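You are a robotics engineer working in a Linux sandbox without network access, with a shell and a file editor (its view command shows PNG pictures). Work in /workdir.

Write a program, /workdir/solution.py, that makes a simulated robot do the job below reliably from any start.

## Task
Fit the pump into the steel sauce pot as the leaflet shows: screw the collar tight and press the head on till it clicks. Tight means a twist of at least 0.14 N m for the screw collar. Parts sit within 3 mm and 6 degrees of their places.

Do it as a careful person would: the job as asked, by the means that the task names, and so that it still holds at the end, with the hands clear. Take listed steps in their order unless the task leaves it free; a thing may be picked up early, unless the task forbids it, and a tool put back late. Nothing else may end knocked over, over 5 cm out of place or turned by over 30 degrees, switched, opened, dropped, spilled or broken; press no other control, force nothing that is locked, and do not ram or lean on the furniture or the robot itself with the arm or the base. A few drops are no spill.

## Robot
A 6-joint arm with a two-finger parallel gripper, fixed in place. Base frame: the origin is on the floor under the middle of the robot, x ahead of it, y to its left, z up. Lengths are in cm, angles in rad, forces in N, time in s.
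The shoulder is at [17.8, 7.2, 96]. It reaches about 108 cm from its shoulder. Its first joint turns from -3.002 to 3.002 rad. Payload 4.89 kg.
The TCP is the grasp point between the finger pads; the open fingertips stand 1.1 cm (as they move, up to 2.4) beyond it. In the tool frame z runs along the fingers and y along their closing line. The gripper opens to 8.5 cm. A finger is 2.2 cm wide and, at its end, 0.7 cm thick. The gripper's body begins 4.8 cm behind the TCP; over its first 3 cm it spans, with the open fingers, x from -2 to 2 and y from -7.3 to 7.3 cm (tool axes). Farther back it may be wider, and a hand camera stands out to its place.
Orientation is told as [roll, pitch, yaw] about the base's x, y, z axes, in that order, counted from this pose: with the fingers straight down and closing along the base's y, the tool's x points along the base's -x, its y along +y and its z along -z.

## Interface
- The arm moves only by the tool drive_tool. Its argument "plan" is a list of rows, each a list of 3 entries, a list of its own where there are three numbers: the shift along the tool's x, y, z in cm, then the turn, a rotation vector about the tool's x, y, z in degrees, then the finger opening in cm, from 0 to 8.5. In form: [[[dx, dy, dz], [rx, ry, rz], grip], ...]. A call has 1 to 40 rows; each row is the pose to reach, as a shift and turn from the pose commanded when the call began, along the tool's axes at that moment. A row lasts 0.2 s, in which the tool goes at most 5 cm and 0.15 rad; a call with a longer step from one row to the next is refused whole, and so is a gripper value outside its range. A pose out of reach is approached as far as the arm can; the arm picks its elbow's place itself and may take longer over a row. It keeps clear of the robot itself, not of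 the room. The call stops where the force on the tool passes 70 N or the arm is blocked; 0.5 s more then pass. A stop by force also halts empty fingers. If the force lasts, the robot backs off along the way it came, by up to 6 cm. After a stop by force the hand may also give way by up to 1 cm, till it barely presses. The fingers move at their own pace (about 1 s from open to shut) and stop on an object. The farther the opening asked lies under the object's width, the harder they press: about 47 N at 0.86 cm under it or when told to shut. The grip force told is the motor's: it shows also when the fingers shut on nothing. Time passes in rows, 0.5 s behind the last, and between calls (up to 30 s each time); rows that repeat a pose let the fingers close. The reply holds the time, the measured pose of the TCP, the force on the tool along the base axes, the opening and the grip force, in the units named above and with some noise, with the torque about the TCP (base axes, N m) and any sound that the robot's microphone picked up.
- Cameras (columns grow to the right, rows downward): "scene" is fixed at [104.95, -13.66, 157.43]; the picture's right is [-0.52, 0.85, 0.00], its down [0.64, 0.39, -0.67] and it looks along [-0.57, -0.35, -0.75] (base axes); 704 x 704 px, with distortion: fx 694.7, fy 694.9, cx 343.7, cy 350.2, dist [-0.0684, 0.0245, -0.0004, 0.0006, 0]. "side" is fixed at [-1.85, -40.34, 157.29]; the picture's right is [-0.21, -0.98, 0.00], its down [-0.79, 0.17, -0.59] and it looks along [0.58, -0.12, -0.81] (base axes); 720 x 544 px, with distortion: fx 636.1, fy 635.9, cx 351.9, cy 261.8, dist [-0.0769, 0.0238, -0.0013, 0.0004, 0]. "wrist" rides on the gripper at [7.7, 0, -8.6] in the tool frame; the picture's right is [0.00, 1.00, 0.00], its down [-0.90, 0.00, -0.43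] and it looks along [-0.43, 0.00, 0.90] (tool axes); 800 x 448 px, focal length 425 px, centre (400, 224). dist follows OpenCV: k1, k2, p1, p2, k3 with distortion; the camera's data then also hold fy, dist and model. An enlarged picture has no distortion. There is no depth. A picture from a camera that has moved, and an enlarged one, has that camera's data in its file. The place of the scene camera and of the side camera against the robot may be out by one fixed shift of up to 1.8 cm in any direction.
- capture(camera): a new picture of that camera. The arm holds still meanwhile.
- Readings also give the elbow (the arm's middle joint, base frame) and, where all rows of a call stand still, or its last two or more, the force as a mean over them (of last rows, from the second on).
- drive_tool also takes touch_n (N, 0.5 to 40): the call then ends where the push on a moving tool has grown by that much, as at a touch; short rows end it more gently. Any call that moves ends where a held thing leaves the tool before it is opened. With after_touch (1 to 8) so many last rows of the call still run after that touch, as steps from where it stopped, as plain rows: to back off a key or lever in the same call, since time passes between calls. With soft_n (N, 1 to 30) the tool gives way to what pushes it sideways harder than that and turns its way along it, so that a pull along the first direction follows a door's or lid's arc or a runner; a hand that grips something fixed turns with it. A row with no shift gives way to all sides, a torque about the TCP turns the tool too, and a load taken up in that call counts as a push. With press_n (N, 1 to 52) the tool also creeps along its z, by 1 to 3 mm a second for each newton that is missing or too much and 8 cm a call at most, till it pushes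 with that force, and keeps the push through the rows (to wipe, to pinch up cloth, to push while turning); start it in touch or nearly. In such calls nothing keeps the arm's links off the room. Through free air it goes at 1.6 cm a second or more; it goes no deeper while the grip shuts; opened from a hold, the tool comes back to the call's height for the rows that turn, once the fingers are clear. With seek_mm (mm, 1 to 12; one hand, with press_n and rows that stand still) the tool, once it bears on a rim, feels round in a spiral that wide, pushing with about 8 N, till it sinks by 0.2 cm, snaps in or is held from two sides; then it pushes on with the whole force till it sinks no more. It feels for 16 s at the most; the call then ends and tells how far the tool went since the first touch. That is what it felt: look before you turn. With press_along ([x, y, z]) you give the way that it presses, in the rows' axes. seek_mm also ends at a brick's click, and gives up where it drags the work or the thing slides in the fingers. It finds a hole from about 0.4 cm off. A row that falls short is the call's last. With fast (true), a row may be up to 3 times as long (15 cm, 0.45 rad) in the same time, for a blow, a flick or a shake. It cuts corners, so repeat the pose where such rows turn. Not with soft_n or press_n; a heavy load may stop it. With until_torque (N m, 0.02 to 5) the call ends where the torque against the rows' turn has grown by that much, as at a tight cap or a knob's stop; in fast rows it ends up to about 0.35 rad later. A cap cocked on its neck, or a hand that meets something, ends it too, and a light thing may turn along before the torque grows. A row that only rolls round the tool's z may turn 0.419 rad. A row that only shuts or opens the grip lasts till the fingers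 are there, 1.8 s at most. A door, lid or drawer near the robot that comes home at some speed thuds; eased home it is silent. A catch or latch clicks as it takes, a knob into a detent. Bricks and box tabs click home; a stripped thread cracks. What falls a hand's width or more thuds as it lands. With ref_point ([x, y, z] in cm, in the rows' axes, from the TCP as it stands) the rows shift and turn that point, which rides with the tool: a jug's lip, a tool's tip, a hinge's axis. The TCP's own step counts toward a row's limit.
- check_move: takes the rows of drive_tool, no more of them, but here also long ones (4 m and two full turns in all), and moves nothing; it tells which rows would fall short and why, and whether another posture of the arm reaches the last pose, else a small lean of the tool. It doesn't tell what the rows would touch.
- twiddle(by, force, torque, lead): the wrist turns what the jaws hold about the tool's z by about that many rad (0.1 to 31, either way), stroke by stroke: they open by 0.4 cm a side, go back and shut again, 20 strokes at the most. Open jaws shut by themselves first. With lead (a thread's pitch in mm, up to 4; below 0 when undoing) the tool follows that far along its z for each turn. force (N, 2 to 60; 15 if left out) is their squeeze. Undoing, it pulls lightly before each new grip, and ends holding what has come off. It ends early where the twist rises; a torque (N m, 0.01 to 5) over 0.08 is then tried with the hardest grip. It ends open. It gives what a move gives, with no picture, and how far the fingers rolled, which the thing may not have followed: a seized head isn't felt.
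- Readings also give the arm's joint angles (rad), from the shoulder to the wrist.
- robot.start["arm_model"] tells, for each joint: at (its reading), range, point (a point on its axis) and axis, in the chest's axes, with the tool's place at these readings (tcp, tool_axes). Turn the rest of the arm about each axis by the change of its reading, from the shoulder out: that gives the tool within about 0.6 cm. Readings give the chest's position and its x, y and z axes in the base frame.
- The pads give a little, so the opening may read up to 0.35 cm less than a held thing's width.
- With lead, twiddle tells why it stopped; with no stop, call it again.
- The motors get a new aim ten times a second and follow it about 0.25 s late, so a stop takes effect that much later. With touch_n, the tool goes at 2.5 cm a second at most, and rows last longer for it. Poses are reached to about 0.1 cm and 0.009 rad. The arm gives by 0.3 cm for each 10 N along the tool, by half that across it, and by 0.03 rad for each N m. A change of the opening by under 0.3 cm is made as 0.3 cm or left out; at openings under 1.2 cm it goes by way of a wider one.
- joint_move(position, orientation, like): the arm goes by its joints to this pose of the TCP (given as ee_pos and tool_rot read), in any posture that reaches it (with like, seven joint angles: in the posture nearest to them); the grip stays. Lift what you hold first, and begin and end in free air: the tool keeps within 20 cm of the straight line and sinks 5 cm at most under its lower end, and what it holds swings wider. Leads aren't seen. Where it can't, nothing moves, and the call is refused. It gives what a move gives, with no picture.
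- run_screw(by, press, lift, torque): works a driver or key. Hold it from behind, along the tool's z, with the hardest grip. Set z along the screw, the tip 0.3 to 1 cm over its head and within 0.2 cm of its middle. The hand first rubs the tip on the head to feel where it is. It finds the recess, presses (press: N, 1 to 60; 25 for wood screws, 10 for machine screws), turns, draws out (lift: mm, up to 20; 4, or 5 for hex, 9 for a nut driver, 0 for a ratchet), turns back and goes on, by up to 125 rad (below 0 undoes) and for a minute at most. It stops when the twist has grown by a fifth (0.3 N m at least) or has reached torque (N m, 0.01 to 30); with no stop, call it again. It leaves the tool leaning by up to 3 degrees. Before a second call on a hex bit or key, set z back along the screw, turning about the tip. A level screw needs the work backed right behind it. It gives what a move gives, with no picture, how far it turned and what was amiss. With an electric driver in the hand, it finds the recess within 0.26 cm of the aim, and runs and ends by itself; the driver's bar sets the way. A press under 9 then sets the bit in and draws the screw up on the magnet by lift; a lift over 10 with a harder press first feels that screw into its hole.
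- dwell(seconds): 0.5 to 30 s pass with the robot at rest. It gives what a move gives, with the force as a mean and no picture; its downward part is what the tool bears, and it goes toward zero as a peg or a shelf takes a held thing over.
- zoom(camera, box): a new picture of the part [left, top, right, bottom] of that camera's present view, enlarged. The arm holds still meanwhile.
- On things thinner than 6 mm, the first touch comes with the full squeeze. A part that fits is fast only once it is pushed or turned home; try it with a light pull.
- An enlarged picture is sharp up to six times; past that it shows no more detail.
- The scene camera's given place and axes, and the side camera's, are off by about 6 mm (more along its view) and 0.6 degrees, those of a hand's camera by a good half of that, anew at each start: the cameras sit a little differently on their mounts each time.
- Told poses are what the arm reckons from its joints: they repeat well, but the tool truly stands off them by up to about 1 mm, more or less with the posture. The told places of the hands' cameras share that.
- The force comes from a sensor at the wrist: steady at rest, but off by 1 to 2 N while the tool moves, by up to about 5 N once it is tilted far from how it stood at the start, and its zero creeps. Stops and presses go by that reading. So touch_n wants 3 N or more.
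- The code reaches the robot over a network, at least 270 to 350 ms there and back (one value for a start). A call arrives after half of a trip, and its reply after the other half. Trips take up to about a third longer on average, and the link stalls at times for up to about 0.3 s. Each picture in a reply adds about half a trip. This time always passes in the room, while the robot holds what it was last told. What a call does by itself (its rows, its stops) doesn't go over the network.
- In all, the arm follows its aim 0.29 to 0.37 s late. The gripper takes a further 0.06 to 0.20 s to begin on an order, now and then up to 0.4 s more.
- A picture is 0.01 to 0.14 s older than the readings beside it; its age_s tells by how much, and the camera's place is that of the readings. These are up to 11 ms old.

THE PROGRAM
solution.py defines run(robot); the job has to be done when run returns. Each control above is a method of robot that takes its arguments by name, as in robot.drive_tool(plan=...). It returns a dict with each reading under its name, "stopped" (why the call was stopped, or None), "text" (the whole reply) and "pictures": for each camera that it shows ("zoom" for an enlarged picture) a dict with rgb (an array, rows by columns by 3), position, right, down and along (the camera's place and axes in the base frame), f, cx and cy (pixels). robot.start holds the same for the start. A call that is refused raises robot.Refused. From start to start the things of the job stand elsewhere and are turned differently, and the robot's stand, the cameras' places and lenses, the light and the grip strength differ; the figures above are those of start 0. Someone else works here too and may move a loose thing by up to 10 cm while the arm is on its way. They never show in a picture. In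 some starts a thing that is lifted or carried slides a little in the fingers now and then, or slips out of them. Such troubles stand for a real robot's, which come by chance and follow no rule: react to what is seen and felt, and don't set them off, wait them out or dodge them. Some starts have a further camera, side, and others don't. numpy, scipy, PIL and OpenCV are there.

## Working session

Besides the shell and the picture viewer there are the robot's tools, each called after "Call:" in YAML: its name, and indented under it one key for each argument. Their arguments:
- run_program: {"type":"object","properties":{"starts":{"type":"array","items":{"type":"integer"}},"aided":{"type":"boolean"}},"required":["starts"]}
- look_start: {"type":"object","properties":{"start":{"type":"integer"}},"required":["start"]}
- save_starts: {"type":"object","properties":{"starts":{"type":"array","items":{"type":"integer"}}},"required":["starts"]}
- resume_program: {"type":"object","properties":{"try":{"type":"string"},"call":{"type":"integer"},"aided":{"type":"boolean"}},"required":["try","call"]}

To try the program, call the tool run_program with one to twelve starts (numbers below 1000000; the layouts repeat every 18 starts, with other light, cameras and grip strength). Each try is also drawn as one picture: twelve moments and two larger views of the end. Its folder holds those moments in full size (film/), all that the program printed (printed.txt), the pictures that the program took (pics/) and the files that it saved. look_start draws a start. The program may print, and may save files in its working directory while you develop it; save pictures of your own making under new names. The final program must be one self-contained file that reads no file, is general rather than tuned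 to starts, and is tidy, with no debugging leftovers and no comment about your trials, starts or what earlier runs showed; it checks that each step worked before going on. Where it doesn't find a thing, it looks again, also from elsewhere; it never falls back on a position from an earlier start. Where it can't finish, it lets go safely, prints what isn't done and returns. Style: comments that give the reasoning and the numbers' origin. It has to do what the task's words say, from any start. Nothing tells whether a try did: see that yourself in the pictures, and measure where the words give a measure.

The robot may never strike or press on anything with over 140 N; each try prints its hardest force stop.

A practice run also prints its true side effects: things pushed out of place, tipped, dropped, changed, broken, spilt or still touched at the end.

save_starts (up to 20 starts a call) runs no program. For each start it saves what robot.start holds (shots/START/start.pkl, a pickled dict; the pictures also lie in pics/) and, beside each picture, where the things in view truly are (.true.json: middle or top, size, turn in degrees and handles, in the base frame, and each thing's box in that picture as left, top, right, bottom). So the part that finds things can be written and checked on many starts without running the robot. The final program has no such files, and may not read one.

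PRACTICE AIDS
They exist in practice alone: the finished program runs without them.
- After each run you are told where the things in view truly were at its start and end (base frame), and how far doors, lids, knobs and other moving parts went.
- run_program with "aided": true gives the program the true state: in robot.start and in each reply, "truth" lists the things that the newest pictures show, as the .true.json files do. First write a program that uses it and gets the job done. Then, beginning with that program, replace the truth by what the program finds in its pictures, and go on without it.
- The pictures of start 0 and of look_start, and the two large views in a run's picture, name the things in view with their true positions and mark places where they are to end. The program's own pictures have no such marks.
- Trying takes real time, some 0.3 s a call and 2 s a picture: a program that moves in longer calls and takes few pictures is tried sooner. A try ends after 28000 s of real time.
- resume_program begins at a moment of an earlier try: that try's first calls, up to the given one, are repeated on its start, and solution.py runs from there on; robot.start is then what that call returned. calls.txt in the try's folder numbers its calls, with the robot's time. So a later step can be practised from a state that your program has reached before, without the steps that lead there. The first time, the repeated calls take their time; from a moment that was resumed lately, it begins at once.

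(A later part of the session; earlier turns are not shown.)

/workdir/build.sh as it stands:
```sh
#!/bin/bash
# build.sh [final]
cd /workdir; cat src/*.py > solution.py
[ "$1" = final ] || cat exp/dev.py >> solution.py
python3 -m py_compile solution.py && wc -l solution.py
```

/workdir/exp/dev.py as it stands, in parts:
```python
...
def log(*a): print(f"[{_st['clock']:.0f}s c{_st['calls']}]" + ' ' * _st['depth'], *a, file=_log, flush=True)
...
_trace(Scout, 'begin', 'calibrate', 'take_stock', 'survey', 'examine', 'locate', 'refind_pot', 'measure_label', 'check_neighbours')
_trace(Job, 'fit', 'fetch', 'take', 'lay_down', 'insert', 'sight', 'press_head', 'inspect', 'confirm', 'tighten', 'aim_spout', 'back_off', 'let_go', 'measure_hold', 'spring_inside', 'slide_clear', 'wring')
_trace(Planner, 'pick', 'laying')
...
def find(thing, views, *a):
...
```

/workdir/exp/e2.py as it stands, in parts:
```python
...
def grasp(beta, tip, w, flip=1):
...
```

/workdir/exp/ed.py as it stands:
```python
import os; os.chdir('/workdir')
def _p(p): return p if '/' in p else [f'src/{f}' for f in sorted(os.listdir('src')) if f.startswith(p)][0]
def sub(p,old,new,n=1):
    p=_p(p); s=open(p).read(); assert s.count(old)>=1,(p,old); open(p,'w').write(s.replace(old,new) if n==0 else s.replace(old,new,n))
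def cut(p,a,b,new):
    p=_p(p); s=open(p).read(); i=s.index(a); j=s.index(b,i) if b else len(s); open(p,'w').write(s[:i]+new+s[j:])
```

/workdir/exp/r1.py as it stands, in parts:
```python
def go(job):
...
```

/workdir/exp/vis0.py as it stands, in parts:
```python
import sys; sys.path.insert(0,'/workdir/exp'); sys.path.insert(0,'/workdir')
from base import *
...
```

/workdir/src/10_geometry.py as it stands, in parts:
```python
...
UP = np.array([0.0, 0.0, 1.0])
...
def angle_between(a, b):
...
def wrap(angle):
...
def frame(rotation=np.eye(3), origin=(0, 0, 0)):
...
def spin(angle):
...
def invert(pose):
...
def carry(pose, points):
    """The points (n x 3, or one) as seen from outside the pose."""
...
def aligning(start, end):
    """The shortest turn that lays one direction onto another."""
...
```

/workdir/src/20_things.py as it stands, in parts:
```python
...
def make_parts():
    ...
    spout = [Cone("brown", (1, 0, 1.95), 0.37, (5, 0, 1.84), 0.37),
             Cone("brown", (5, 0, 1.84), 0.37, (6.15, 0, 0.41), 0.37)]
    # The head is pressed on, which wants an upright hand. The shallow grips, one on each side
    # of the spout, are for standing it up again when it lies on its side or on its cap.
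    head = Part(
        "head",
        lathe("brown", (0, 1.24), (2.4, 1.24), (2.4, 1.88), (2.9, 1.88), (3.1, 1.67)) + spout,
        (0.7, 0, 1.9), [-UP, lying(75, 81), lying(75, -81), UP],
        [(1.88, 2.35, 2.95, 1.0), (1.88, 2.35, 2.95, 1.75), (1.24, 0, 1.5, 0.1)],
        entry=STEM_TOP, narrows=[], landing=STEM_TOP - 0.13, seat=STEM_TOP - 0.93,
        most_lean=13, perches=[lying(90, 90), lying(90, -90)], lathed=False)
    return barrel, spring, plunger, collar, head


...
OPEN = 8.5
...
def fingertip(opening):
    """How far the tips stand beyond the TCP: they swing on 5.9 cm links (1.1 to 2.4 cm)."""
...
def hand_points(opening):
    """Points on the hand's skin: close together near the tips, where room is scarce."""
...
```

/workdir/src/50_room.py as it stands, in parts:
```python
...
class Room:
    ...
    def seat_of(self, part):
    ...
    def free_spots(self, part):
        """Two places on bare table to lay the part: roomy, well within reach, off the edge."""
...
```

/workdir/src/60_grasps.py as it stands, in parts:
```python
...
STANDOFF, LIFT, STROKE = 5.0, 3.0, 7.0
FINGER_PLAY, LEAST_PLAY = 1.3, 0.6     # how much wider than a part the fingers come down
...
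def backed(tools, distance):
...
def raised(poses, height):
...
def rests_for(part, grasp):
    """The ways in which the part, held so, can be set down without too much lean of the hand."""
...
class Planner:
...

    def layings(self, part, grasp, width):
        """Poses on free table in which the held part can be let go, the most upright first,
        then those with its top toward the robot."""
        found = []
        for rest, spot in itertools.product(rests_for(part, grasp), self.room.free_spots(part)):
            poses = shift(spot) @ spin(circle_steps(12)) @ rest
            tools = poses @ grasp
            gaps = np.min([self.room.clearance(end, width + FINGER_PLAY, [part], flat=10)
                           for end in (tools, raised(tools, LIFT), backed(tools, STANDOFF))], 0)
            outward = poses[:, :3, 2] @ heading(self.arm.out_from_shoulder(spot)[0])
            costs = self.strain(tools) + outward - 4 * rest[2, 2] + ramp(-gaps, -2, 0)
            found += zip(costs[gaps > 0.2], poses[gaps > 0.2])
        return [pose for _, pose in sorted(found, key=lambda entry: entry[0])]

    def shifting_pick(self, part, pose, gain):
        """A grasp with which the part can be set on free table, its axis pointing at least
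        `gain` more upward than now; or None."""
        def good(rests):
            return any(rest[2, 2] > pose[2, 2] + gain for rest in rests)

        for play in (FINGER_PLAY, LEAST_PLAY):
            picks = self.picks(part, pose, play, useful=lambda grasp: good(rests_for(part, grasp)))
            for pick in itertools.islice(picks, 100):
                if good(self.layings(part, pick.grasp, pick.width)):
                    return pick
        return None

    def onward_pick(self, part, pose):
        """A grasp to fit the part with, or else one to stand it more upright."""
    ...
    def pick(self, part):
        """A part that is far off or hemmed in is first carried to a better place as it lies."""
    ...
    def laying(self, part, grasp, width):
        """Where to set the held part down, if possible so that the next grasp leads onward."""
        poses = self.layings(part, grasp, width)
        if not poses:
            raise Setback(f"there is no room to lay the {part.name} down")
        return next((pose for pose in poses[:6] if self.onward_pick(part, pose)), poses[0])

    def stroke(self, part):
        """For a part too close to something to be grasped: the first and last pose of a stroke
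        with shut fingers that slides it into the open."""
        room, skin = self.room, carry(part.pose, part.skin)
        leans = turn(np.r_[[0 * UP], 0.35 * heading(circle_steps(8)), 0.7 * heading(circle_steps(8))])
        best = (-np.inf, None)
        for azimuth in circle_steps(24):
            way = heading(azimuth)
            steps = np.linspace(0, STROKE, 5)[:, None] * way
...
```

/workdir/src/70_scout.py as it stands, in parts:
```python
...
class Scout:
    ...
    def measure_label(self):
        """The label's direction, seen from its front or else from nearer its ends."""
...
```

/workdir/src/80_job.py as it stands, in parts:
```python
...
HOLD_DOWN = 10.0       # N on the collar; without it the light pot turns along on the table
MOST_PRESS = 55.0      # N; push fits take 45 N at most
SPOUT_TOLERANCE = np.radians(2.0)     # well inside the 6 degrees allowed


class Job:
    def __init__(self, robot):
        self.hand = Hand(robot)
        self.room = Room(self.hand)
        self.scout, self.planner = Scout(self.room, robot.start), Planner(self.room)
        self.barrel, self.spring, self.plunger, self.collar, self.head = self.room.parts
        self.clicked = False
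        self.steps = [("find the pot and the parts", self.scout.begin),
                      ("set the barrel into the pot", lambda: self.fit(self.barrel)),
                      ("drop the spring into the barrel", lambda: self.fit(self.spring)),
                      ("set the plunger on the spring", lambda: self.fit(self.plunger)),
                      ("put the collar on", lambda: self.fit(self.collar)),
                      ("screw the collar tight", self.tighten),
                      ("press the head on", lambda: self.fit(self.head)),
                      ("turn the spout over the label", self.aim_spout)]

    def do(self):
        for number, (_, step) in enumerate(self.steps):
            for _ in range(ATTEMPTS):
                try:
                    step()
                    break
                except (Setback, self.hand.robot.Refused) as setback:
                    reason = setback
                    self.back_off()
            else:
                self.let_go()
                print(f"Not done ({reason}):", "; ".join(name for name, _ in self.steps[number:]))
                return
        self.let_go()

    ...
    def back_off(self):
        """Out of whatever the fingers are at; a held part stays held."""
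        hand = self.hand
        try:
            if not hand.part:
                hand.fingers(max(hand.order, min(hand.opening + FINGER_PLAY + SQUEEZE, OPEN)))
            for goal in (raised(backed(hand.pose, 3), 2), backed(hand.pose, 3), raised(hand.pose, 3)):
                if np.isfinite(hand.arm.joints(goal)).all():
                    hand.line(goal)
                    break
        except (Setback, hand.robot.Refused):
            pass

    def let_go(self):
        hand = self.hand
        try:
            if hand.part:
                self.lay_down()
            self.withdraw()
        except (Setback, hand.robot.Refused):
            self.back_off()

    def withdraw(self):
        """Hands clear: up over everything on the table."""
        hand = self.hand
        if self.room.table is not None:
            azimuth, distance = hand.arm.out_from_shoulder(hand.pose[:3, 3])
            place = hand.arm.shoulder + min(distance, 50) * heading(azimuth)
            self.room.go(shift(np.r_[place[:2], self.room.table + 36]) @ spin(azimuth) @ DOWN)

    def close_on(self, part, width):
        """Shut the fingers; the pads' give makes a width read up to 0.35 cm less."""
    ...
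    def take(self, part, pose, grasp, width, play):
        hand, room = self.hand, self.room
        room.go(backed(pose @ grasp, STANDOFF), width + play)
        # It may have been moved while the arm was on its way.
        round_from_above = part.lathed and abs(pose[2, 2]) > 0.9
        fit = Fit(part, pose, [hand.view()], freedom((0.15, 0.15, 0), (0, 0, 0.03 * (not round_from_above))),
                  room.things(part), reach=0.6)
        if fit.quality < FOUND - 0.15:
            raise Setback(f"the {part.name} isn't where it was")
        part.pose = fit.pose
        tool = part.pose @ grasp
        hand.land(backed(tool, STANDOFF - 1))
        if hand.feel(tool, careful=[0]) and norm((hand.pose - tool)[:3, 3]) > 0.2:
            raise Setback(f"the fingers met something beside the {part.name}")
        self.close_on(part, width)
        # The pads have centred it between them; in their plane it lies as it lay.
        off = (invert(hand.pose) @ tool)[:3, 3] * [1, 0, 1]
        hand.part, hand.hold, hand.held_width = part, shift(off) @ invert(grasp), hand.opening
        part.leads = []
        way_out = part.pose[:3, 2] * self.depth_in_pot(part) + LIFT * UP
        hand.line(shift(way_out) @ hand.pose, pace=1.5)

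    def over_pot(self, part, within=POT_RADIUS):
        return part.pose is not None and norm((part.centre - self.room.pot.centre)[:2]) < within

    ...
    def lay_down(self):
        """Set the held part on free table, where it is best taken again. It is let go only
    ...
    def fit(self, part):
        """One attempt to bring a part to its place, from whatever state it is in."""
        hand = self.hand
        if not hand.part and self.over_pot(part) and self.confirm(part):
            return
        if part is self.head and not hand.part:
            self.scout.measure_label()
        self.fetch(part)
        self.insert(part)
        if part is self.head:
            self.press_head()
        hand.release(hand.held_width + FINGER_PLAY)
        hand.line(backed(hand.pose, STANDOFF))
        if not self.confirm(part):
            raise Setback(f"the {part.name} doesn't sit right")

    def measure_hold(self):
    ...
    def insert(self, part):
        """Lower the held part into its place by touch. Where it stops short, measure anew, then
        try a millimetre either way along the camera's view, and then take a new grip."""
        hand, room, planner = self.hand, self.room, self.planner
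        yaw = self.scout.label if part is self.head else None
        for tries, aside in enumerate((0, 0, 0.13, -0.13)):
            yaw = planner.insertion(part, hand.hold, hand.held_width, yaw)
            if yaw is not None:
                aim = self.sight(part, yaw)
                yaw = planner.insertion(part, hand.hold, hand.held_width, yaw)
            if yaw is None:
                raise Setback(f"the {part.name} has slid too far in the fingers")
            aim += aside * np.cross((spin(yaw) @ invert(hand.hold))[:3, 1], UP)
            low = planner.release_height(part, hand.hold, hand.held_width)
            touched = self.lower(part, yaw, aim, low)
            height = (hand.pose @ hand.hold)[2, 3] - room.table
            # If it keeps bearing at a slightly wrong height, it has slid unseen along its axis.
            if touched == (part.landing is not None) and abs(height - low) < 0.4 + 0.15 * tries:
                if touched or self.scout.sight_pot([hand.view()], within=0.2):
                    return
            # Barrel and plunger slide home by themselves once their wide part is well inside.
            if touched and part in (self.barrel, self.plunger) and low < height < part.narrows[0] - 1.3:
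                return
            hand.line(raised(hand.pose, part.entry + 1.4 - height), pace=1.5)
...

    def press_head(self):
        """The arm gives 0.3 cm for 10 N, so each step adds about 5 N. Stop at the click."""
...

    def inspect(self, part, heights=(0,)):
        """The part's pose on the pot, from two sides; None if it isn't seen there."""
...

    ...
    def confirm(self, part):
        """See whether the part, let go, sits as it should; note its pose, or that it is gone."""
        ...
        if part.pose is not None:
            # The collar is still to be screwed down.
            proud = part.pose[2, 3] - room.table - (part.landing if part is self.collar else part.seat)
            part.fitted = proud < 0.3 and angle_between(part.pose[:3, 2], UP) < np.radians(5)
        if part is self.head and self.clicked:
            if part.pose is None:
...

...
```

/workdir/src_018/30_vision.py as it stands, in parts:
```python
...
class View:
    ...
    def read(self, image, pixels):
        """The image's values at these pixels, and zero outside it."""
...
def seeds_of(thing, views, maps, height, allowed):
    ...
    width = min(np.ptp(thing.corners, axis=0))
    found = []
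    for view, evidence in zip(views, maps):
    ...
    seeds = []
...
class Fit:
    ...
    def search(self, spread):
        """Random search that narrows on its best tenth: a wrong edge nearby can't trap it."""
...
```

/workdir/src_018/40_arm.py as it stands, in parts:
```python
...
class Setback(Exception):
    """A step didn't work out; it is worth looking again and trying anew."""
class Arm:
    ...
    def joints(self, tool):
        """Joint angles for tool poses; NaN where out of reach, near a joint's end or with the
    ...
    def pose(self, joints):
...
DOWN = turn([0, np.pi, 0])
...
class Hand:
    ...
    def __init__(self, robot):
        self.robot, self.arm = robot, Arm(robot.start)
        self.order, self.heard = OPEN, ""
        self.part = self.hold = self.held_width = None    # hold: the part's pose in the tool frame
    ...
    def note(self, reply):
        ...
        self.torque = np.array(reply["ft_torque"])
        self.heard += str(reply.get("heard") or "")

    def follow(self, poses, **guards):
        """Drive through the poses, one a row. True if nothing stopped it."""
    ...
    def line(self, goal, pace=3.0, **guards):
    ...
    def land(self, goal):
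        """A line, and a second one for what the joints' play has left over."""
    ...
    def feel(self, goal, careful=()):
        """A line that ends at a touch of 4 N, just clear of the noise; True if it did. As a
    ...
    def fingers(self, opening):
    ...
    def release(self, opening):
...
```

```bash
cd /workdir && cat src/70_scout.py
```

```text
# --------------------------------------------------------------------------------------
# Looking for things.
# --------------------------------------------------------------------------------------

# Camera places for a survey: azimuth from the work's middle, distance from the first joint,
# lean outward (rad). At 48 cm over the table each view spans about 90 x 45 cm.
SURVEY = [(0.0, 48, 0.3), (-0.33, 46, 0.3), (-0.25, 69, 0.3), (0.28, 69, 0.3), (0.35, 46, 0.3)]
WIDER_SURVEY = [(0.7, 50, 0.2), (0.5, 72, 0.4), (0.03, 76, 0.4), (0.0, 66, -0.1),
                (-0.5, 72, 0.4), (-0.7, 50, 0.2)]
SURVEY_HEIGHT = 26            # over the shoulder: the fingers stay 10 cm over a leaflet
TABLE_BELOW_SHOULDER = 22     # about; the pot gives the table's height exactly
FOUND = 0.55                  # true poses meet 0.7 or more of their edges, wrong ones under 0.45
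LOOSE = freedom((0.4, 0.4, 0.5), (0.1, 0.1, 0.12))
LEVEL = freedom((0.3, 0.3, 0), (0, 0, 0.06))


class Scout:
    """Keeps the room's picture of things true."""

    def __init__(self, room, start):
        self.room, self.hand, self.arm = room, room.hand, room.arm
        # The scene camera is aimed at the work; that tells where to begin.
        scene = camera_pose(start["pictures"]["scene"])
        drop = self.arm.shoulder[2] - TABLE_BELOW_SHOULDER - scene[2, 3]
        self.middle = scene[:3, 3] + scene[:3, 2] * drop / scene[2, 2]
        self.label = None

    def overviews(self, pattern):
        views = []
        for azimuth, distance, lean in pattern:
            azimuth += self.arm.out_from_shoulder(self.middle)[0]
            camera = frame_of_axes(heading(azimuth, np.pi / 2 - lean), heading(azimuth, np.pi - lean),
                                   self.arm.shoulder + distance * heading(azimuth) + SURVEY_HEIGHT * UP)
            tool = camera @ invert(self.hand.eye.mount)
            if self.room.clearance(tool[None], OPEN, load=self.room.load())[0] > 1:
                self.room.go(tool, None if self.hand.part else OPEN)
                views.append(self.hand.view())
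        return views

    def look(self, points, distance, preference, without=(), radius=None, **placing):
        tool = self.room.viewpoint(points, distance, preference, without, **placing)
        self.room.go(tool, None if self.hand.part else OPEN)
        if radius:
            return self.hand.view(np.mean(points, 0), radius)
        view = self.hand.view()
        self.room.clutter.carve(view, self.room.things())
        return view

    @staticmethod
    def anew(views, point, slope=0.5):
        """A preference for that slope and a direction 50 degrees from those of the views."""
        def cost(_, directions):
            apart = [angle_between(directions, view.camera[:3, 3] - point) for view in views]
            return (1.5 * abs(angle_between(directions, UP) - slope)
                    + 3 * (0.9 - np.min(apart + [np.full(len(directions), 0.9)], 0)))
        return cost

    @staticmethod
    def from_side(azimuth, slope):
        """A preference for that direction, with the hand upright."""
        return lambda tools, directions: (3 * angle_between(directions, heading(azimuth, slope))
                                          + tilt_of(tools))

    def chart(self, views):
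        room = self.room
        room.clutter = Clutter(self.arm, room.table)
        for view in views:
            room.clutter.carve(view, room.things())

    def begin(self):
        """Survey the table, find the pot, and by it the table's height and the camera's error."""
        room, views = self.room, []
        self.hand.line(raised(self.hand.pose, 10))
        for pattern in (SURVEY, WIDER_SURVEY):
            views += self.overviews(pattern)
            self.hand.eye.learn_table(views)
            heights = self.middle[2] + POT_SHOULDER + np.arange(-8.0, 9.0)
            for foot in find_pots(views, heights, self.middle, 55)[:3]:
                room.table, room.pot.pose = foot[2], shift(foot)
                self.chart(views)
                if self.calibrate(views):
                    return self.take_stock(views)
        raise Setback("the pot wasn't found")

    def calibrate(self, overviews):
        """The pot's rims from all round, near and far and in all parts of the picture, fix both
        its place and the camera's mount (said to be out by 3 mm and 0.4 degrees), to 0.3 mm."""
        room, eye, pot = self.room, self.hand.eye, self.room.pot
        top = pot.pose[:3, 3] + NECK_TOP * UP
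        inward = self.arm.out_from_shoulder(top)[0] + np.pi
        views = [self.look(top[None], distance, self.from_side(inward + azimuth, slope), [pot], side=side)
                 for azimuth, slope, distance, side in (
                     (2.5, 0.3, 20, -1), (1.5, 0.7, 29, 0), (0.5, 0.4, 21, 1),
                     (-0.5, 0.7, 28, -1), (-1.5, 0.3, 20, 0), (-2.5, 0.6, 27, 1))]
        fit = Fit(pot, pot.pose, views, freedom((0.5, 0.5, 0.8)), reach=1.5,
                  lens=freedom([0.35] * 3, [0.007] * 3))
        if fit.quality < FOUND:
            return False
        eye.error = eye.error @ fit.error
        room.table, pot.pose = fit.pose[2, 3], fit.pose
        self.label = find_label([(view, pot.pose[:3, 3]) for view in views])[0]
        self.chart(overviews + views)
        return True

    def take_stock(self, views):
        """Find the stand and the loose parts in these overviews, the plainest first."""
        room = self.room
        barrel, spring, plunger, collar, head = room.parts
        loose = [part for part in (collar, head, barrel, plunger, spring)
                 if not part.fitted and part is not self.hand.part]
        for thing in [room.stand] + loose:
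            thing.pose = None
        self.chart(views)
        for _, poses in find(room.stand, views, room.table, self.on_table, room.things())[:1]:
            self.measure(room.stand, poses, views)
        self.chart(views)
        for part in loose:
            found = find(part, views, room.table, self.on_table, room.things(room.stand))
            leads = [(score - self.unlikeliness(carry(poses[0], part.middle)), poses[0])
                     for score, poses in found]
            leads.sort(key=lambda lead: -lead[0])
            part.leads = [pose for score, pose in leads[:3] if score > 0.3]
            part.pose = part.leads[0] if leads and leads[0][0] > 0.55 else None
        self.chart(views)

    def on_table(self, places):
        return self.room.clutter.table_inset(places) > -8

    def unlikeliness(self, place):
        """Against a find in a leaflet's pictures, or far from the pot among other people's work."""
        away = norm((place - self.room.pot.centre)[:2])
        return 0.4 * self.room.clutter.within_large(place) + 0.6 * ramp(away, 40, 75)

    def survey(self, wider):
        views = self.overviews(SURVEY + WIDER_SURVEY * wider)
        if not self.sight_pot(views):
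            self.refind_pot(views)
        self.take_stock(views)

    def measure(self, thing, guesses, views):
        """Take the best fit from these guesses as the thing's pose, if it is good enough."""
        room, others = self.room, self.room.things(thing)
        if thing is room.stand:
            # Its plate looks alike end for end; the posts tell.
            fit = max((Fit(thing, guess @ spin(yaw), views, LEVEL, others)
                       for guess in guesses for yaw in (0, np.pi)), key=lambda fit: fit.weight)
        else:
            if room.stand in others and room.stand.distance(guesses[0][None, :3, 3], room.stand.pose) < 2:
                guesses = guesses + [raised(guess, PLATE_TOP) for guess in guesses]
            fit = max((Fit(thing, guess, views, LOOSE, others) for guess in guesses),
                      key=lambda fit: fit.weight)
            # One end may be propped up on something, far from any rest.
            for _ in range(2):
                if FOUND - 0.15 < fit.quality < 0.8:
                    fit = max(fit, Fit(thing, fit.pose, views, LOOSE, others, reach=1.3),
                              key=lambda fit: fit.weight)
            # Most things lie flat on the table or the stand, which is surer than any picture.
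            for rest, level in itertools.product(thing.rests, (0, PLATE_TOP)):
                flat = self.laid_flat(thing, fit.pose, rest, room.table + level)
                if flat is not None:
                    laid = Fit(thing, flat, views, LEVEL, others, reach=0.5)
                    if laid.quality > fit.quality - 0.1:
                        fit = laid
                        break
        if fit.quality > FOUND:
            thing.pose = fit.pose
        return fit.quality > FOUND

    @staticmethod
    def laid_flat(thing, pose, rest, level):
        """The pose turned into that rest on that level; None if it is far from it."""
        down = -rest[2, :3]
        if thing.lathed:
            down = carry(spin(np.arctan2(-pose[2, 1], -pose[2, 0]) - np.arctan2(down[1], down[0])), down)
        centre = carry(pose, thing.middle)
        flat = shift(centre) @ aligning(pose[:3, :3] @ down, -UP) @ shift(-centre) @ pose
        lift = level - carry(flat, thing.corners)[:, 2].min()
        askew = angle_between(pose[:3, :3] @ down, -UP)
        return raised(flat, lift) if abs(lift) < 0.4 and askew * thing.size < 0.35 else None

    def search_near(self, thing, place, views):
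        """Candidates within 13 cm: someone may have moved it by 10."""
        return find(thing, views, self.room.table, lambda places: norm((places - place)[:, :2]) < 13,
                    self.room.things(thing, self.room.stand))

    def examine(self, part, guess):
        """Measure a part from two sides, following it if it isn't where it was."""
        views = []
        for _ in range(4):
            centre = carry(guess, part.middle)
            views.append(self.look(part.landmarks(guess), 20 + part.size,
                                   self.anew(views[-1:], centre), [part]))
            found = self.search_near(part, centre, views[-2:]) or self.search_near(part, centre, views[-1:])
            if len(views) > 1 and any(self.measure(part, poses, views[-2:]) for _, poses in found[:2]):
                self.check_neighbours(part, views[-2:])
                for view in views[-2:]:
                    self.room.clutter.carve(view, self.room.things())
                return True
            if found:
                guess = found[0][1][0]
            elif len(views) > 1:
                break
        part.pose = None
        return False

    def check_neighbours(self, part, views):
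        """The fingers will pass close to what lies round the part, so measure that too."""
        room = self.room
        for thing in room.things(part, room.pot):
            in_view = all(view.read(view.free, view.pixels(thing.centre)) for view in views)
            if in_view and norm(thing.centre - part.centre) < thing.size + 14 and not getattr(thing, "fitted", False):
                if not self.measure(thing, [thing.pose], views):
                    any(self.measure(thing, poses, views)
                        for _, poses in self.search_near(thing, thing.centre, views)[:1])
        top = room.pot.pose[:3, 3] + POT_SHOULDER * UP
        if any(view.read(view.free, view.pixels(top + ring(POT_RADIUS, 0))).mean() > 0.8 for view in views):
            if not self.sight_pot(views[-1:]) and not self.sight_pot(views[:1]):
                self.refind_pot(views)

    def locate(self, part):
        """Where it was last, then the other likely places, then a new and a wider survey."""
        for effort in range(3):
            if effort:
                self.survey(wider=effort > 1)
            # A part that was last known in the air may have bounced anywhere.
            guesses = [] if part.pose is None or part.centre[2] > self.room.table + 6.8 else [part.pose]
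            guesses += [lead for lead in part.leads if lead is not part.pose]
            part.leads = []
            if any(self.examine(part, guess) for guess in guesses):
                return
        raise Setback(f"the {part.name} wasn't found")

    def sight_pot(self, views, within=1.5):
        """Measure the pot; True if it stands within so far of where it did."""
        room = self.room
        fit = Fit(room.pot, room.pot.pose, views, freedom((0.3, 0.3, 0)), room.things(room.pot))
        if fit.quality < FOUND - 0.1 or norm((fit.pose - room.pot.pose)[:3, 3]) > within:
            return False
        room.place_pot(fit.pose)
        return True

    def refind_pot(self, views):
        """The pot has been moved: look for it in these views, then from high above."""
        room = self.room
        old = room.pot.pose
        for _ in range(3):
            for foot in find_pots(views, [room.table + POT_SHOULDER], old[:3, 3], 22)[:2]:
                room.place_pot(shift(foot))
                if self.sight_pot(views[-2:]):
                    return
            room.place_pot(old)
            top = old[:3, 3] + POT_SHOULDER * UP
            views = [self.look(top[None], 36, self.anew(views[-1:], top, 0.3), room.things())]
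        raise Setback("the pot is gone from its place")

    def measure_label(self):
        """The label's direction, seen from its front or else from nearer its ends."""
        pot, sightings = self.room.pot, []
        for aside in (0, 0.8, -0.8, 0.4, -0.4):
            azimuth = self.label + aside
            wall = carry(pot.pose, (POT_RADIUS + 0.3) * heading(azimuth + np.array([-0.6, 0, 0.6])) + 6.5 * UP)
            view = self.look(wall, 25, self.from_side(azimuth, 0.9))
            if not self.sight_pot([view]):
                self.refind_pot([view])
                sightings = []
                continue
            sightings.append((view, pot.pose[:3, 3]))
            self.label, sure = find_label(sightings)
            if sure:
                return
        raise Setback("the pot's label wasn't found")
```

```bash
cd /workdir && ls runs | tail -12; for r in 019_start7 019_start10; do awk '/> press_head/,/> confirm/' runs/$r/log.txt | cut -c1-150; done; cat lg.sh; cat exp/mkres.py
```

```text
018_start4
018_start6
018_start7
019_start10
019_start15
019_start16
019_start17
019_start6
019_start7
020_start6
021_start10
022_start7
[512s c204]  > press_head
[513s c205]   drive 3 {} [31.53, 47.18, 95.55] F [-0.15, 0.05, 4.01] Mz -0.02 w 3.65 q7 2.382  
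[515s c206]   drive 3 {} [31.57, 47.2, 95.52] F [-0.46, -0.47, 6.25] Mz -0.01 w 3.65 q7 2.382  
[516s c207]   drive 3 {} [31.56, 47.16, 95.47] F [-0.07, 0.13, 8.45] Mz -0.01 w 3.65 q7 2.381  
[518s c208]   drive 3 {} [31.57, 47.18, 95.45] F [-0.41, -0.81, 10.74] Mz -0.01 w 3.65 q7 2.381  
[520s c209]   drive 3 {} [31.58, 47.2, 95.37] F [-0.81, -1.33, 13.46] Mz 0.0 w 3.65 q7 2.382  
[521s c210]   drive 3 {} [31.59, 47.17, 95.34] F [-0.37, -0.51, 15.41] Mz 0.0 w 3.65 q7 2.381  
[523s c211]   drive 3 {} [31.55, 47.22, 95.21] F [-0.81, -1.68, 16.63] Mz 0.01 w 3.65 q7 2.382  
[525s c212]   drive 3 {} [31.57, 47.2, 95.18] F [-0.6, -1.06, 20.15] Mz 0.0 w 3.65 q7 2.381  
[526s c213]   drive 3 {} [31.54, 47.2, 95.15] F [0.04, -1.72, 22.55] Mz 0.01 w 3.65 q7 2.382  
[528s c214]   drive 3 {} [31.54, 47.21, 95.11] F [-0.16, -2.3, 26.46] Mz 0.01 w 3.65 q7 2.384  
[530s c215]   drive 3 {} [31.59, 47.21, 95.08] F [-1.03, -2.05, 29.18] Mz 0.01 w 3.65 q7 2.382  
[531s c216]   drive 3 {} [31.58, 47.24, 95.05] F [-0.6, -3.13, 31.58] Mz 0.0 w 3.65 q7 2.384  
[533s c217]   drive 3 {} [31.63, 47.23, 95.03] F [-1.62, -2.79, 34.02] Mz 0.01 w 3.65 q7 2.382  
[535s c218]   drive 3 {} [31.61, 47.33, 94.59] F [-0.8, -1.76, 30.55] Mz 0.0 w 3.65 q7 2.382 snap 
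[541s c221]  > confirm head
[522s c207]  > press_head
[523s c208]   drive 3 {} [62.58, -42.12, 95.62] F [-0.27, 0.08, 4.64] Mz 0.0 w 3.77 q7 -2.597  
[525s c209]   drive 3 {} [62.57, -42.13, 95.55] F [-0.41, 0.43, 6.44] Mz 0.0 w 3.77 q7 -2.597  
[527s c210]   drive 3 {} [62.58, -42.14, 95.51] F [-0.63, 0.38, 8.28] Mz 0.0 w 3.77 q7 -2.597  
[528s c211]   drive 3 {} [62.6, -42.15, 95.49] F [-0.87, 0.86, 10.18] Mz -0.01 w 3.77 q7 -2.597  
[530s c212]   drive 3 {} [62.6, -42.13, 95.42] F [-0.36, -0.02, 12.55] Mz 0.0 w 3.77 q7 -2.608  
[532s c213]   drive 3 {} [62.61, -42.16, 95.29] F [-0.93, 0.66, 12.79] Mz 0.01 w 3.77 q7 -2.609  
[533s c214]   drive 3 {} [62.6, -42.12, 95.26] F [-0.36, 0.1, 16.38] Mz 0.01 w 3.77 q7 -2.608  
[535s c215]   drive 3 {} [62.61, -42.17, 95.24] F [-1.4, 1.44, 18.72] Mz 0.0 w 3.77 q7 -2.609  
[536s c216]   drive 3 {} [62.6, -42.17, 95.21] F [-0.66, 0.39, 20.46] Mz 0.01 w 3.77 q7 -2.609  
[538s c217]   drive 3 {} [62.6, -42.16, 95.17] F [-0.7, 0.41, 23.86] Mz 0.01 w 3.77 q7 -2.609  
[540s c218]   drive 3 {} [62.64, -42.19, 95.09] F [-1.37, 1.67, 26.05] Mz -0.01 w 3.71 q7 -2.609  
[541s c219]   drive 3 {} [62.71, -42.15, 94.93] F [0.67, 1.0, 25.91] Mz 0.0 w 3.71 q7 -2.609  
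[544s c220]   drive 3 {} [62.78, -42.11, 94.8] F [2.04, 2.1, 26.35] Mz 0.0 w 3.68 q7 -2.608  
[545s c221]   drive 3 {} [62.73, -42.12, 94.5] F [2.53, 1.03, 23.85] Mz -0.01 w 3.68 q7 -2.608 snap 
[551s c224]  > confirm head
#!/bin/bash
# lg.sh run from_call to_call [width]
awk -v a=$2 -v b=$3 '{match($0,/ c[0-9]+\]/); c=substr($0,RSTART+2,RLENGTH-3)+0; if (c>=a && c<=b) print}' runs/$1/log.txt | sed -E 's/^\[[0-9]+s (c[0-9]+)\]/\1/; s/stopped in row ([0-9]+): the (force|torque).*/STOP\1/; s/ +/ /g; s/\[ /[/g; s/ \]/]/g; s/TRUE err/E/' | grep -v -E "^c[0-9]+ (= None|> (check_n|locate|fetch|measure_hold))" | cut -c1-${4:-170}
"""mkres.py RUN body.py : solution.py for resume_program; body defines go(job)."""
import sys,pickle,subprocess,numpy as np
run,body=sys.argv[1:3]; L=int(run.split('start')[1])
subprocess.run(['/workdir/build.sh'])
S=pickle.load(open(f'/workdir/shots/{L if L<54 else L%18}/start.pkl','rb')); st=pickle.load(open(f'/workdir/runs/{run}/state.pkl','rb'))
pot=[r['pose'] for r in st['fits'] if r['name']=='pot' and r['q']>.5][-1]
li=lambda a: np.array(a).tolist()
D=dict(arm_model={k:li(v) if k in('point','range') else None for k,v in S['arm_model'].items()},chest=li(S['chest position']),scene={k:li(S['pictures']['scene'][k]) for k in('down','along','position')},error=li(st['error']),tone=li(st['tone']),table=float(st['table']),pot=li(pot))
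open('/workdir/solution.py','a').write(f'''
_D={D!r}
def truth(job,name):
    job.hand.view()
    return [(t['centre'],t['tilt'],t.get('yaw',t.get('turn'))) for t in _st['truth'] or [] if name in t['name']]
def run(robot):
    r=_Robot(robot); pic=r.capture(camera='wrist'); s=dict(r.dwell(seconds=0.5)); s.update({{'arm_model':_D['arm_model'],'chest position':_D['chest'],'pictures':dict(wrist=pic['pictures']['wrist'],scene=_D['scene'])}}); r.start=s
    job=Job(r); eye=job.hand.eye; eye.error=np.array(_D['error']); eye.table_tone=np.float32(_D['tone']); job.room.table=_D['table']; job.room.pot.pose=np.array(_D['pot'])
    try: go(job)
    except Exception: print(traceback.format_exc()[-700:])
    pickle.dump(dict(fits=_st.get('fits'), error=eye.error, tone=eye.table_tone, mount=eye.told_mount, table=job.room.table), open('state.pkl', 'wb'))
def stage(job,n):
    for p in job.room.parts[:n]: p.pose=job.room.seat_of(p); p.fitted=True
def resurvey(job):
    job.hand.line(raised(job.hand.pose,max(108-job.hand.pose[2,3],0.1))); v=job.scout.overviews(SURVEY); job.scout.sight_pot(v); job.scout.take_stock(v)
'''+open(body).read())
```

```bash
cd /workdir && cat exp/holds.py | head -30; grep -h " drive " runs/*/log.txt | sed -E 's/.* q7 [-0-9.]+ ?//' | cut -c1-14 | sort | uniq -c
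```

```text
import sys,re,glob,numpy as np
for f in sorted(sum([glob.glob(f'/workdir/runs/{p}*/log.txt') for p in sys.argv[2:]],[])):
    L=open(f).read().split('\n'); s=''
    for i,l in enumerate(L):
        if '> measure_hold' in l:
            r=[]
            for m in L[i+1:i+4]:
                k=re.search(r'fit (\w+) v\[(\d+)\] q([\d.]+) .*tilt([\d.]+) .*TRUE err \[([^]]*)\] tilt (\d+)',m)
                if k and (not r or k[1]==r[0][0]): r.append((k[1],k[2],float(k[3]),np.linalg.norm(np.array(k[5].split(),float)),float(k[4])-int(k[6])))
            if r and (r[0][3]>float(sys.argv[1]) or abs(r[0][4])>2.5): s+=f"\n   {r[0][0]} v{r[0][1]} "+' | '.join(f"q{q:.2f} e{e:.2f} t{t:.1f}" for _,_,q,e,t in r)
    if s: print(f.split('/')[-2],s)
    576  
   7310  stopped in ro
     18 snap 
      3 thud stopped i
      1 thud, thud 
```

```bash
cd /workdir && cat > exp/collars.py <<'E'
import sys,re,glob
for f in sorted(glob.glob('/workdir/runs/0[1-9]*/log.txt')):
    t=open(f).read(); i=t.find('> insert collar')
    if i<0: continue
    j=t.find('> confirm collar',i); s=t[i:j if j>0 else None]
    w=re.search(r' w ([\d.]+) q7',s); e=re.findall(r'> measure_hold\n.*?fit collar .*?TRUE err \[([^]]*)\]',s)
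    print(f.split('/')[-2], w and w[1], [x.split()[-1] for x in e])
E
python exp/collars.py
```

```text
013_start8 4.83 ['-0.1']
015_start0 4.76 ['-0.07']
015_start13 4.84 ['0.05']
015_start5 4.75 ['-0.02']
015_start8 4.83 ['-0.09']
015_start9 4.76 ['-0.06']
018_start1 4.86 ['-0.02']
018_start11 4.72 ['-0.08', '-0.36']
018_start12 4.8 ['0.04']
018_start13 4.84 ['0.08']
018_start14 4.76 ['-0.04']
018_start15 4.73 ['-0.15']
018_start2 4.84 ['-0.13']
018_start3 4.75 ['0.01']
018_start4 4.86 ['-0.15']
018_start6 4.83 ['0.01']
018_start7 4.72 ['0.1']
019_start10 4.87 ['-0.12']
019_start15 4.79 ['-0.01']
019_start16 4.84 ['-0.02']
019_start17 4.71 ['-0.03', '-0.93', '-0.45', '-0.13']
019_start6 4.71 ['-0.19', '-1.19']
019_start7 4.88 ['-0.05']
```

```bash
cd /workdir && cp -r src src_019 && cat > /tmp/e1.py <<'E'
import sys; sys.path.insert(0,'/workdir/exp')
from ed import *
sub('20','[(1.88, 2.35, 2.95, 1.0), (1.88','[(1.88, 2.35, 2.95, 1.35), (1.88')
sub('80','''MOST_PRESS = 55.0      # N; push fits take 45 N at most
''','''MOST_PRESS = 55.0      # N; push fits take 45 N at most
LEVELLING_PRESS = 25.0     # N; a head that has clicked on askew comes level from 15 N
GIVE = 0.06            # cm for each N along the tool: arm, pads and pump together
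''')
sub('80','''        self.clicked = False
''','''        self.setbacks = Setback, robot.Refused
''')
sub('80','except (Setback, self.hand.robot.Refused) as setback','except self.setbacks as setback')
sub('80','''        except (Setback, hand.robot.Refused):
            pass
''','''        except self.setbacks:
            pass
''')
cut('80','    def let_go(self):','    def withdraw','''    def let_go(self):
        for _ in range(3):
            try:
                if self.hand.part:
                    self.lay_down()
                return self.withdraw()
            except self.setbacks:
                self.back_off()

''')
sub('80','''        self.close_on(part, width)
        # The pads have centred''','''        self.close_on(part, width)
        # The collar's wall is faceted. It creeps in pads that lie on two flats, 1.5 mm nearer
        # together than its ridges; the next ridges are a 24th of a turn on.
        if part is self.collar and hand.opening < width - 0.15 and abs(grasp[2, 2]) > 0.95:
            hand.fingers(width + LEAST_PLAY)
            part.pose = part.pose @ spin(np.pi / 12 * np.sign(hand.joints[5] * part.pose[2, 2]))
            tool = part.pose @ grasp
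            hand.land(tool)
            self.close_on(part, width)
        # The pads have centred''')
sub('80','''        if part is self.head:
            self.press_head()
        hand.release(hand.held_width + FINGER_PLAY)
        hand.line(backed(hand.pose, STANDOFF))
''','''        if part is self.head:
            self.press()
        hand.release(hand.held_width + FINGER_PLAY)
        hand.line(backed(hand.pose, STANDOFF))
        if part is self.head:
            self.press_flat()
''')
sub('80','''            # If it keeps bearing at a slightly wrong height, it has slid unseen along its axis.
            if touched == (part.landing is not None) and abs(height - low) < 0.4 + 0.15 * tries:
''','''            # If it bears too late, or keeps bearing a little early, it has slid along its axis.
            if touched == (part.landing is not None) and height < low + 0.4 + 0.15 * tries:
''')
cut('80','    def press_head(self):','    def inspect','''    def press(self):
        """Bear down on the head in steps of 3 N till it clicks, then ease off."""
        hand = self.hand
        rest, clicked = hand.force[2], hand.clicked
        for _ in range(30):
            hand.follow(np.array([raised(hand.pose, -3 * GIVE)] * 3))
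            if hand.clicked > clicked or hand.force[2] - rest > (LEVELLING_PRESS if clicked else MOST_PRESS):
                break
        hand.follow(np.array([raised(hand.pose, GIVE * max(hand.force[2] - rest, 0))] * 2))

    def press_flat(self):
        """Held by its rim, the head can tip as it clicks on. Shut fingertips on the middle of
        its cap set it level."""
        hand, head = self.hand, self.head
        cap = carry(self.room.seat_of(head), head.corners[:, 2].max() * UP)
        tool = frame((aligning(hand.pose[:3, 2], -UP) @ hand.pose)[:3, :3], cap + fingertip(0) * UP)
        self.room.go(raised(tool, 2.5))
        hand.fingers(0)
        hand.land(raised(tool, 1.6))
        if hand.feel(raised(tool, -0.5), careful=[0.5, 1.3]):
            self.press()
        hand.line(raised(tool, LIFT))

''')
sub('80','''            # The collar is still to be screwed down.
            proud = part.pose[2, 3] - room.table - (part.landing if part is self.collar else part.seat)
            part.fitted = proud < 0.3 and angle_between(part.pose[:3, 2], UP) < np.radians(5)
        if part is self.head and self.clicked:''','''            # The collar is still to be screwed down, and its hole will set the plunger upright.
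            proud = part.pose[2, 3] - room.table - (part.landing if part is self.collar else part.seat)
            lean = np.degrees(angle_between(part.pose[:3, 2], UP))
            part.fitted = proud < 0.3 and lean < (9 if part is self.plunger else 5)
        if part is self.head and self.hand.clicked:''')
sub('40','self.order, self.heard = OPEN, ""','self.order, self.clicked = OPEN, False')
sub('40','''        self.heard += str(reply.get("heard") or "")
''','''        # Of all the parts only the head clicks.
        self.clicked |= any(word in str(reply.get("heard")) for word in ("snap", "click"))
''')
sub('80','''        for _ in range(4):
            off = wrap(np.arctan2(head.pose[1, 0], head.pose[0, 0]) - self.scout.label)
''','''        for tries in range(5):
            if angle_between(head.pose[:3, 2], UP) > 1.5 * SPOUT_TOLERANCE and tries < 2:
                self.press_flat()
                self.confirm(head)
                self.scout.measure_label()
            off = wrap(np.arctan2(head.pose[1, 0], head.pose[0, 0]) - self.scout.label)
''')
cut('60','    def layings(self','        found = []','''    def layings(self, part, grasp, width, rests):
        """Poses on free table in which the held part can be let go, the most upright first,
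        then those with its top toward the robot."""
''')
sub('60','itertools.product(rests_for(part, grasp), self.room.free_spots(part))','itertools.product(rests, self.room.free_spots(part))')
sub('60','good(self.layings(part, pick.grasp, pick.width))','good(self.layings(part, pick.grasp, pick.width, rests_for(part, pick.grasp)))')
cut('60','        poses = self.layings(part, grasp, width)','    def stroke','''        rests = list(rests_for(part, grasp))
        poses = self.layings(part, grasp, width, rests)
        if not poses:
            # It has slid so that the fingertips land first, or it has to be put down as it hangs.
            points = np.r_[part.corners, carry(grasp, hand_points(round(width, 1))[0])]
            rests = [raised(rest, 0.05 - carry(rest, points)[:, 2].min())
                     for rest in rests + [DOWN @ invert(grasp)]]
            poses = self.layings(part, grasp, width, rests)
        if not poses:
            raise Setback(f"there is no room to lay the {part.name} down")
        return next((pose for pose in poses[:6] if self.onward_pick(part, pose)), poses[0])

''')
sub('exp/dev.py',"'press_head'","'press', 'press_flat'")
E
python /tmp/e1.py && ./build.sh && sed -n 1,200p src/30_vision.py
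```

```text
2245 solution.py

# --------------------------------------------------------------------------------------
# Vision. Only the wrist camera measures: it can go close, and its error can be found.
# --------------------------------------------------------------------------------------

def ramp(values, low, high):
    return np.clip((values - low) / (high - low), 0, 1)


def blur(image, sigma):
    return cv2.GaussianBlur(image, (0, 0), sigma)


def disc(diameter):
    size = 2 * int(diameter / 2) + 1
    return cv2.getStructuringElement(cv2.MORPH_ELLIPSE, (size, size))


def sample(image, pixels):
    pixels = pixels.astype(np.float32)
    return cv2.remap(image, pixels[..., 0], pixels[..., 1], cv2.INTER_LINEAR,
                     borderMode=cv2.BORDER_REPLICATE)


def fill(shape, outlines):
    """Mask of the convex hulls of these sets of pixel positions."""
    mask = np.zeros(shape, np.uint8)
    for outline in outlines:
        sixteenths = np.round(np.clip(outline, -2e4, 2e4) * 16).astype(np.int32)
        cv2.fillConvexPoly(mask, cv2.convexHull(sixteenths), 1, shift=4)
    return mask


def camera_pose(picture):
    return frame_of_axes(unit(picture["down"]), unit(picture["along"]), picture["position"])


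class Eye:
    """What is known of the wrist camera: its mount, the mount's error, the table's tone."""

    def __init__(self, picture, tool):
        self.told_mount = invert(tool) @ camera_pose(picture)
        self.error = np.eye(4)
        self.f, self.shape = picture["f"], picture["rgb"].shape[:2]
        self.table_tone = np.zeros(3, np.float32)

    @property
    def mount(self):
        return self.told_mount @ self.error

    def learn_table(self, views):
        """The table is the bluest large surface; colours are judged against it, which
        takes out the light's and the camera's cast."""
        tones = np.concatenate([view.tones[::4, ::4][view.free[::4, ::4]] for view in views])
        warmth = tones[:, 0]
        bluest = np.median(warmth[warmth < np.percentile(warmth, 25)])
        self.table_tone = np.median(tones[abs(warmth - bluest) < 0.08], 0)


class View:
    """One wrist picture. `hidden` are hulls that ride with the hand in front of the scene."""

    def __init__(self, eye, picture, tool, opening, hidden=()):
        self.eye, self.tool, self.rgb = eye, tool, picture["rgb"]
        self.told, self.f, self.shape = camera_pose(picture), picture["f"], self.rgb.shape[:2]
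        self.centre = np.array([picture["cx"], picture["cy"]]) - 0.5
        fingers = self.mask([carry(tool, box.corners) for box in finger_boxes(opening)])
        self.past_fingers = cv2.dilate(fingers, disc(self.f / 50)) == 0
        self.free = self.past_fingers & (cv2.dilate(self.mask(hidden), disc(self.f / 30)) == 0)

    @property
    def camera(self):
        return self.told @ self.eye.error

    def pixels(self, points, error=np.eye(4)):
        local = carry(invert(self.camera @ error), points)
        return self.f * local[..., :2] / np.maximum(local[..., 2:], 0.5) + self.centre

    def scale(self, point):
        """Pixels for each cm at that point."""
        return self.f / max(carry(invert(self.camera), point)[2], 0.5)

    def mask(self, hulls):
        return fill(self.shape, [self.pixels(hull) for hull in hulls])

    def read(self, image, pixels):
        """The image's values at these pixels, and zero outside it."""
        column, row = np.moveaxis(np.round(pixels).astype(int), -1, 0)
        inside = (row >= 0) & (row < self.shape[0]) & (column >= 0) & (column < self.shape[1])
        return image[row * inside, column * inside] * inside

    def onto_level(self, points, height):
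        """Where the rays through these points meet the level at that height."""
        rays = points - self.camera[:3, 3]
        drop = (height - self.camera[2, 3]) / np.minimum(rays[..., 2:], -1e-3)
        return self.camera[:3, 3] + rays * drop

    def ground(self, pixels, height):
        local = np.c_[(pixels - self.centre) / self.f, np.ones(len(pixels))]
        return self.onto_level(carry(self.camera, local), height)

    def plan(self, image, corner, count, step):
        """The image as a map of the level through `corner`, count x count cells."""
        lens = np.array([[self.f, 0, self.centre[0]], [0, self.f, self.centre[1]], [0, 0, 1]])
        level = np.array([[step, 0, corner[0]], [0, step, corner[1]], [0, 0, corner[2]], [0, 0, 1]])
        return cv2.warpPerspective(image, lens @ invert(self.camera)[:3] @ level, (count, count),
                                   flags=cv2.INTER_LINEAR | cv2.WARP_INVERSE_MAP)

    def tones(self):
        """Warmth (red over blue), greenness and lightness as logarithms, so that shade
        leaves the first two alone. The 12 keeps the grain of dark pixels small."""
        red, green, blue = cv2.split(np.log(blur(self.rgb.astype(np.float32), 0.8) + 12))
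        return cv2.merge([red - blue, green - (red + blue) / 2, (red + green + blue) / 3])

    def paint(self):
        """How surely each pixel has each colour. Against the table (spread 0.04), white and
        steel are warmer by 0.2 to 0.3, the stand is greener by 0.17, brown is less green
        by 0.08 where it isn't nearly black, and red by over 0.2."""
        warmth, green, light = cv2.split(self.tones - self.eye.table_tone)
        other, stand, red = ramp(warmth, 0.07, 0.17), ramp(green, 0.06, 0.12), ramp(-green, 0.13, 0.2)
        brown = other * np.maximum(ramp(-green, 0.035, 0.065), ramp(-light, 0.5, 0.9))
        white = ramp(warmth, 0.14, 0.24) * ramp(light, -0.45, -0.1) * (1 - brown)
        return {"table": (1 - other) * (1 - stand), "green": stand, "red": red,
                "brown": brown * (1 - red), "white": white, "steel": other}

    def coil(self, point):
        """Where there are stripes as fine as the spring's 0.4 cm pitch would be at that
        point. Closing less opening answers to them up to their outline, not to one edge."""
        kernel = disc(max(0.5 * self.scale(point), 5))
        fine = blur(np.log(self.rgb.astype(np.float32) + 30), 0.7)
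        depth = (cv2.morphologyEx(fine, cv2.MORPH_CLOSE, kernel)
                 - cv2.morphologyEx(fine, cv2.MORPH_OPEN, kernel))
        return cv2.morphologyEx(ramp(depth.max(2), 0.06, 0.2), cv2.MORPH_CLOSE, kernel)

    def closed(self, point):
        """Where neither table nor stand shows, but for gaps as narrow as the spring's."""
        covered = 1 - self.paint["table"] - self.paint["green"]
        return cv2.morphologyEx(covered, cv2.MORPH_CLOSE, disc(max(0.5 * self.scale(point), 3)))

    def evidence(self, colour, point):
        """From +1 where a pixel has that colour to -1 where it shows what things lie on."""
        if colour == "wire":
            return self.closed(point) * (1.5 + 0.5 * blur(self.coil(point), 1.5)) - 1
        return self.paint[colour] - self.paint["table"] - self.paint["green"] * (colour != "green")

    def edge_image(self, thing, point):
        """The picture in which to look for the thing's edges; the spring's gaps are closed."""
        if thing.colours != ["wire"]:
            return self.tones * np.float32([1.3, 2.0, 0.8])
        sigma = 0.04 * self.scale(point) + 0.5
        return 0.2 * sigma * blur(cv2.merge([self.coil(point), self.closed(point)]), sigma)


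# ---- Finding: outlines are matched on maps of the table, so that all views add up. ----

def find_pots(views, shoulder_heights, around, span):
    """Likely places of the pot's foot, best first: a steel disc with table all round it,
    at the height where the views agree on it."""
    step = 0.4
    count = int(2 * span / step)
    radius = norm(np.stack(np.mgrid[-18:19, -18:19], -1)) * step
    inside = (radius > POT_RADIUS - 1.3) & (radius < POT_RADIUS - 0.1)
    outside = (radius > POT_RADIUS + 0.2) & (radius < POT_RADIUS + 1.4)
    kernel = (inside / inside.sum() - outside / outside.sum()).astype(np.float32)
    scores = np.zeros((len(shoulder_heights), count, count), np.float32)
    for view in views:
        evidence = (view.paint["steel"] - 0.5) * view.free
        for score, height in zip(scores, shoulder_heights):
            level = view.plan(evidence, np.r_[around[:2] - span, height], count, step)
            response = cv2.filter2D(level, -1, kernel)
            score += response * abs(response)
    best = scores.max(0)
    rows, columns = np.nonzero((best == ndimage.maximum_filter(best, 15)) & (best > 0.2))
    found = [(best[row, column], *(around[:2] - span + step * np.array([column, row])),
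              shoulder_heights[scores[:, row, column].argmax()] - POT_SHOULDER)
             for row, column in zip(rows, columns)]
    return [np.array(place) for _, *place in sorted(found, reverse=True)]


def seeds_of(thing, views, maps, height, allowed):
    """Places on the table with a blob of the thing's main colour and about its width."""
    width = min(np.ptp(thing.corners, axis=0))
    found = []
    for view, evidence in zip(views, maps):
        sigma = 0.3 * width * view.f / (view.camera[2, 3] - height) / 2
        half = cv2.pyrDown(evidence[thing.colours[0]])
        blobs = blur(half, sigma) - blur(half, 2.5 * sigma)
        rows, columns = np.nonzero((blobs == ndimage.maximum_filter(blobs, int(4 * sigma) + 3))
                                   & (blobs > 0.25) & (blur(half, sigma) > -0.3))
        places = view.ground(2.0 * np.c_[columns, rows], height)
        found += [(blobs[row, column], place) for row, column, place, ok
                  in zip(rows, columns, places, allowed(places)) if ok]
    seeds = []
    for _, place in sorted(found, key=lambda entry: -entry[0]):
        if all(norm(place - seed) > 0.5 * width + 0.5 for seed in seeds):
            seeds.append(place)
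    return seeds[:12]
```

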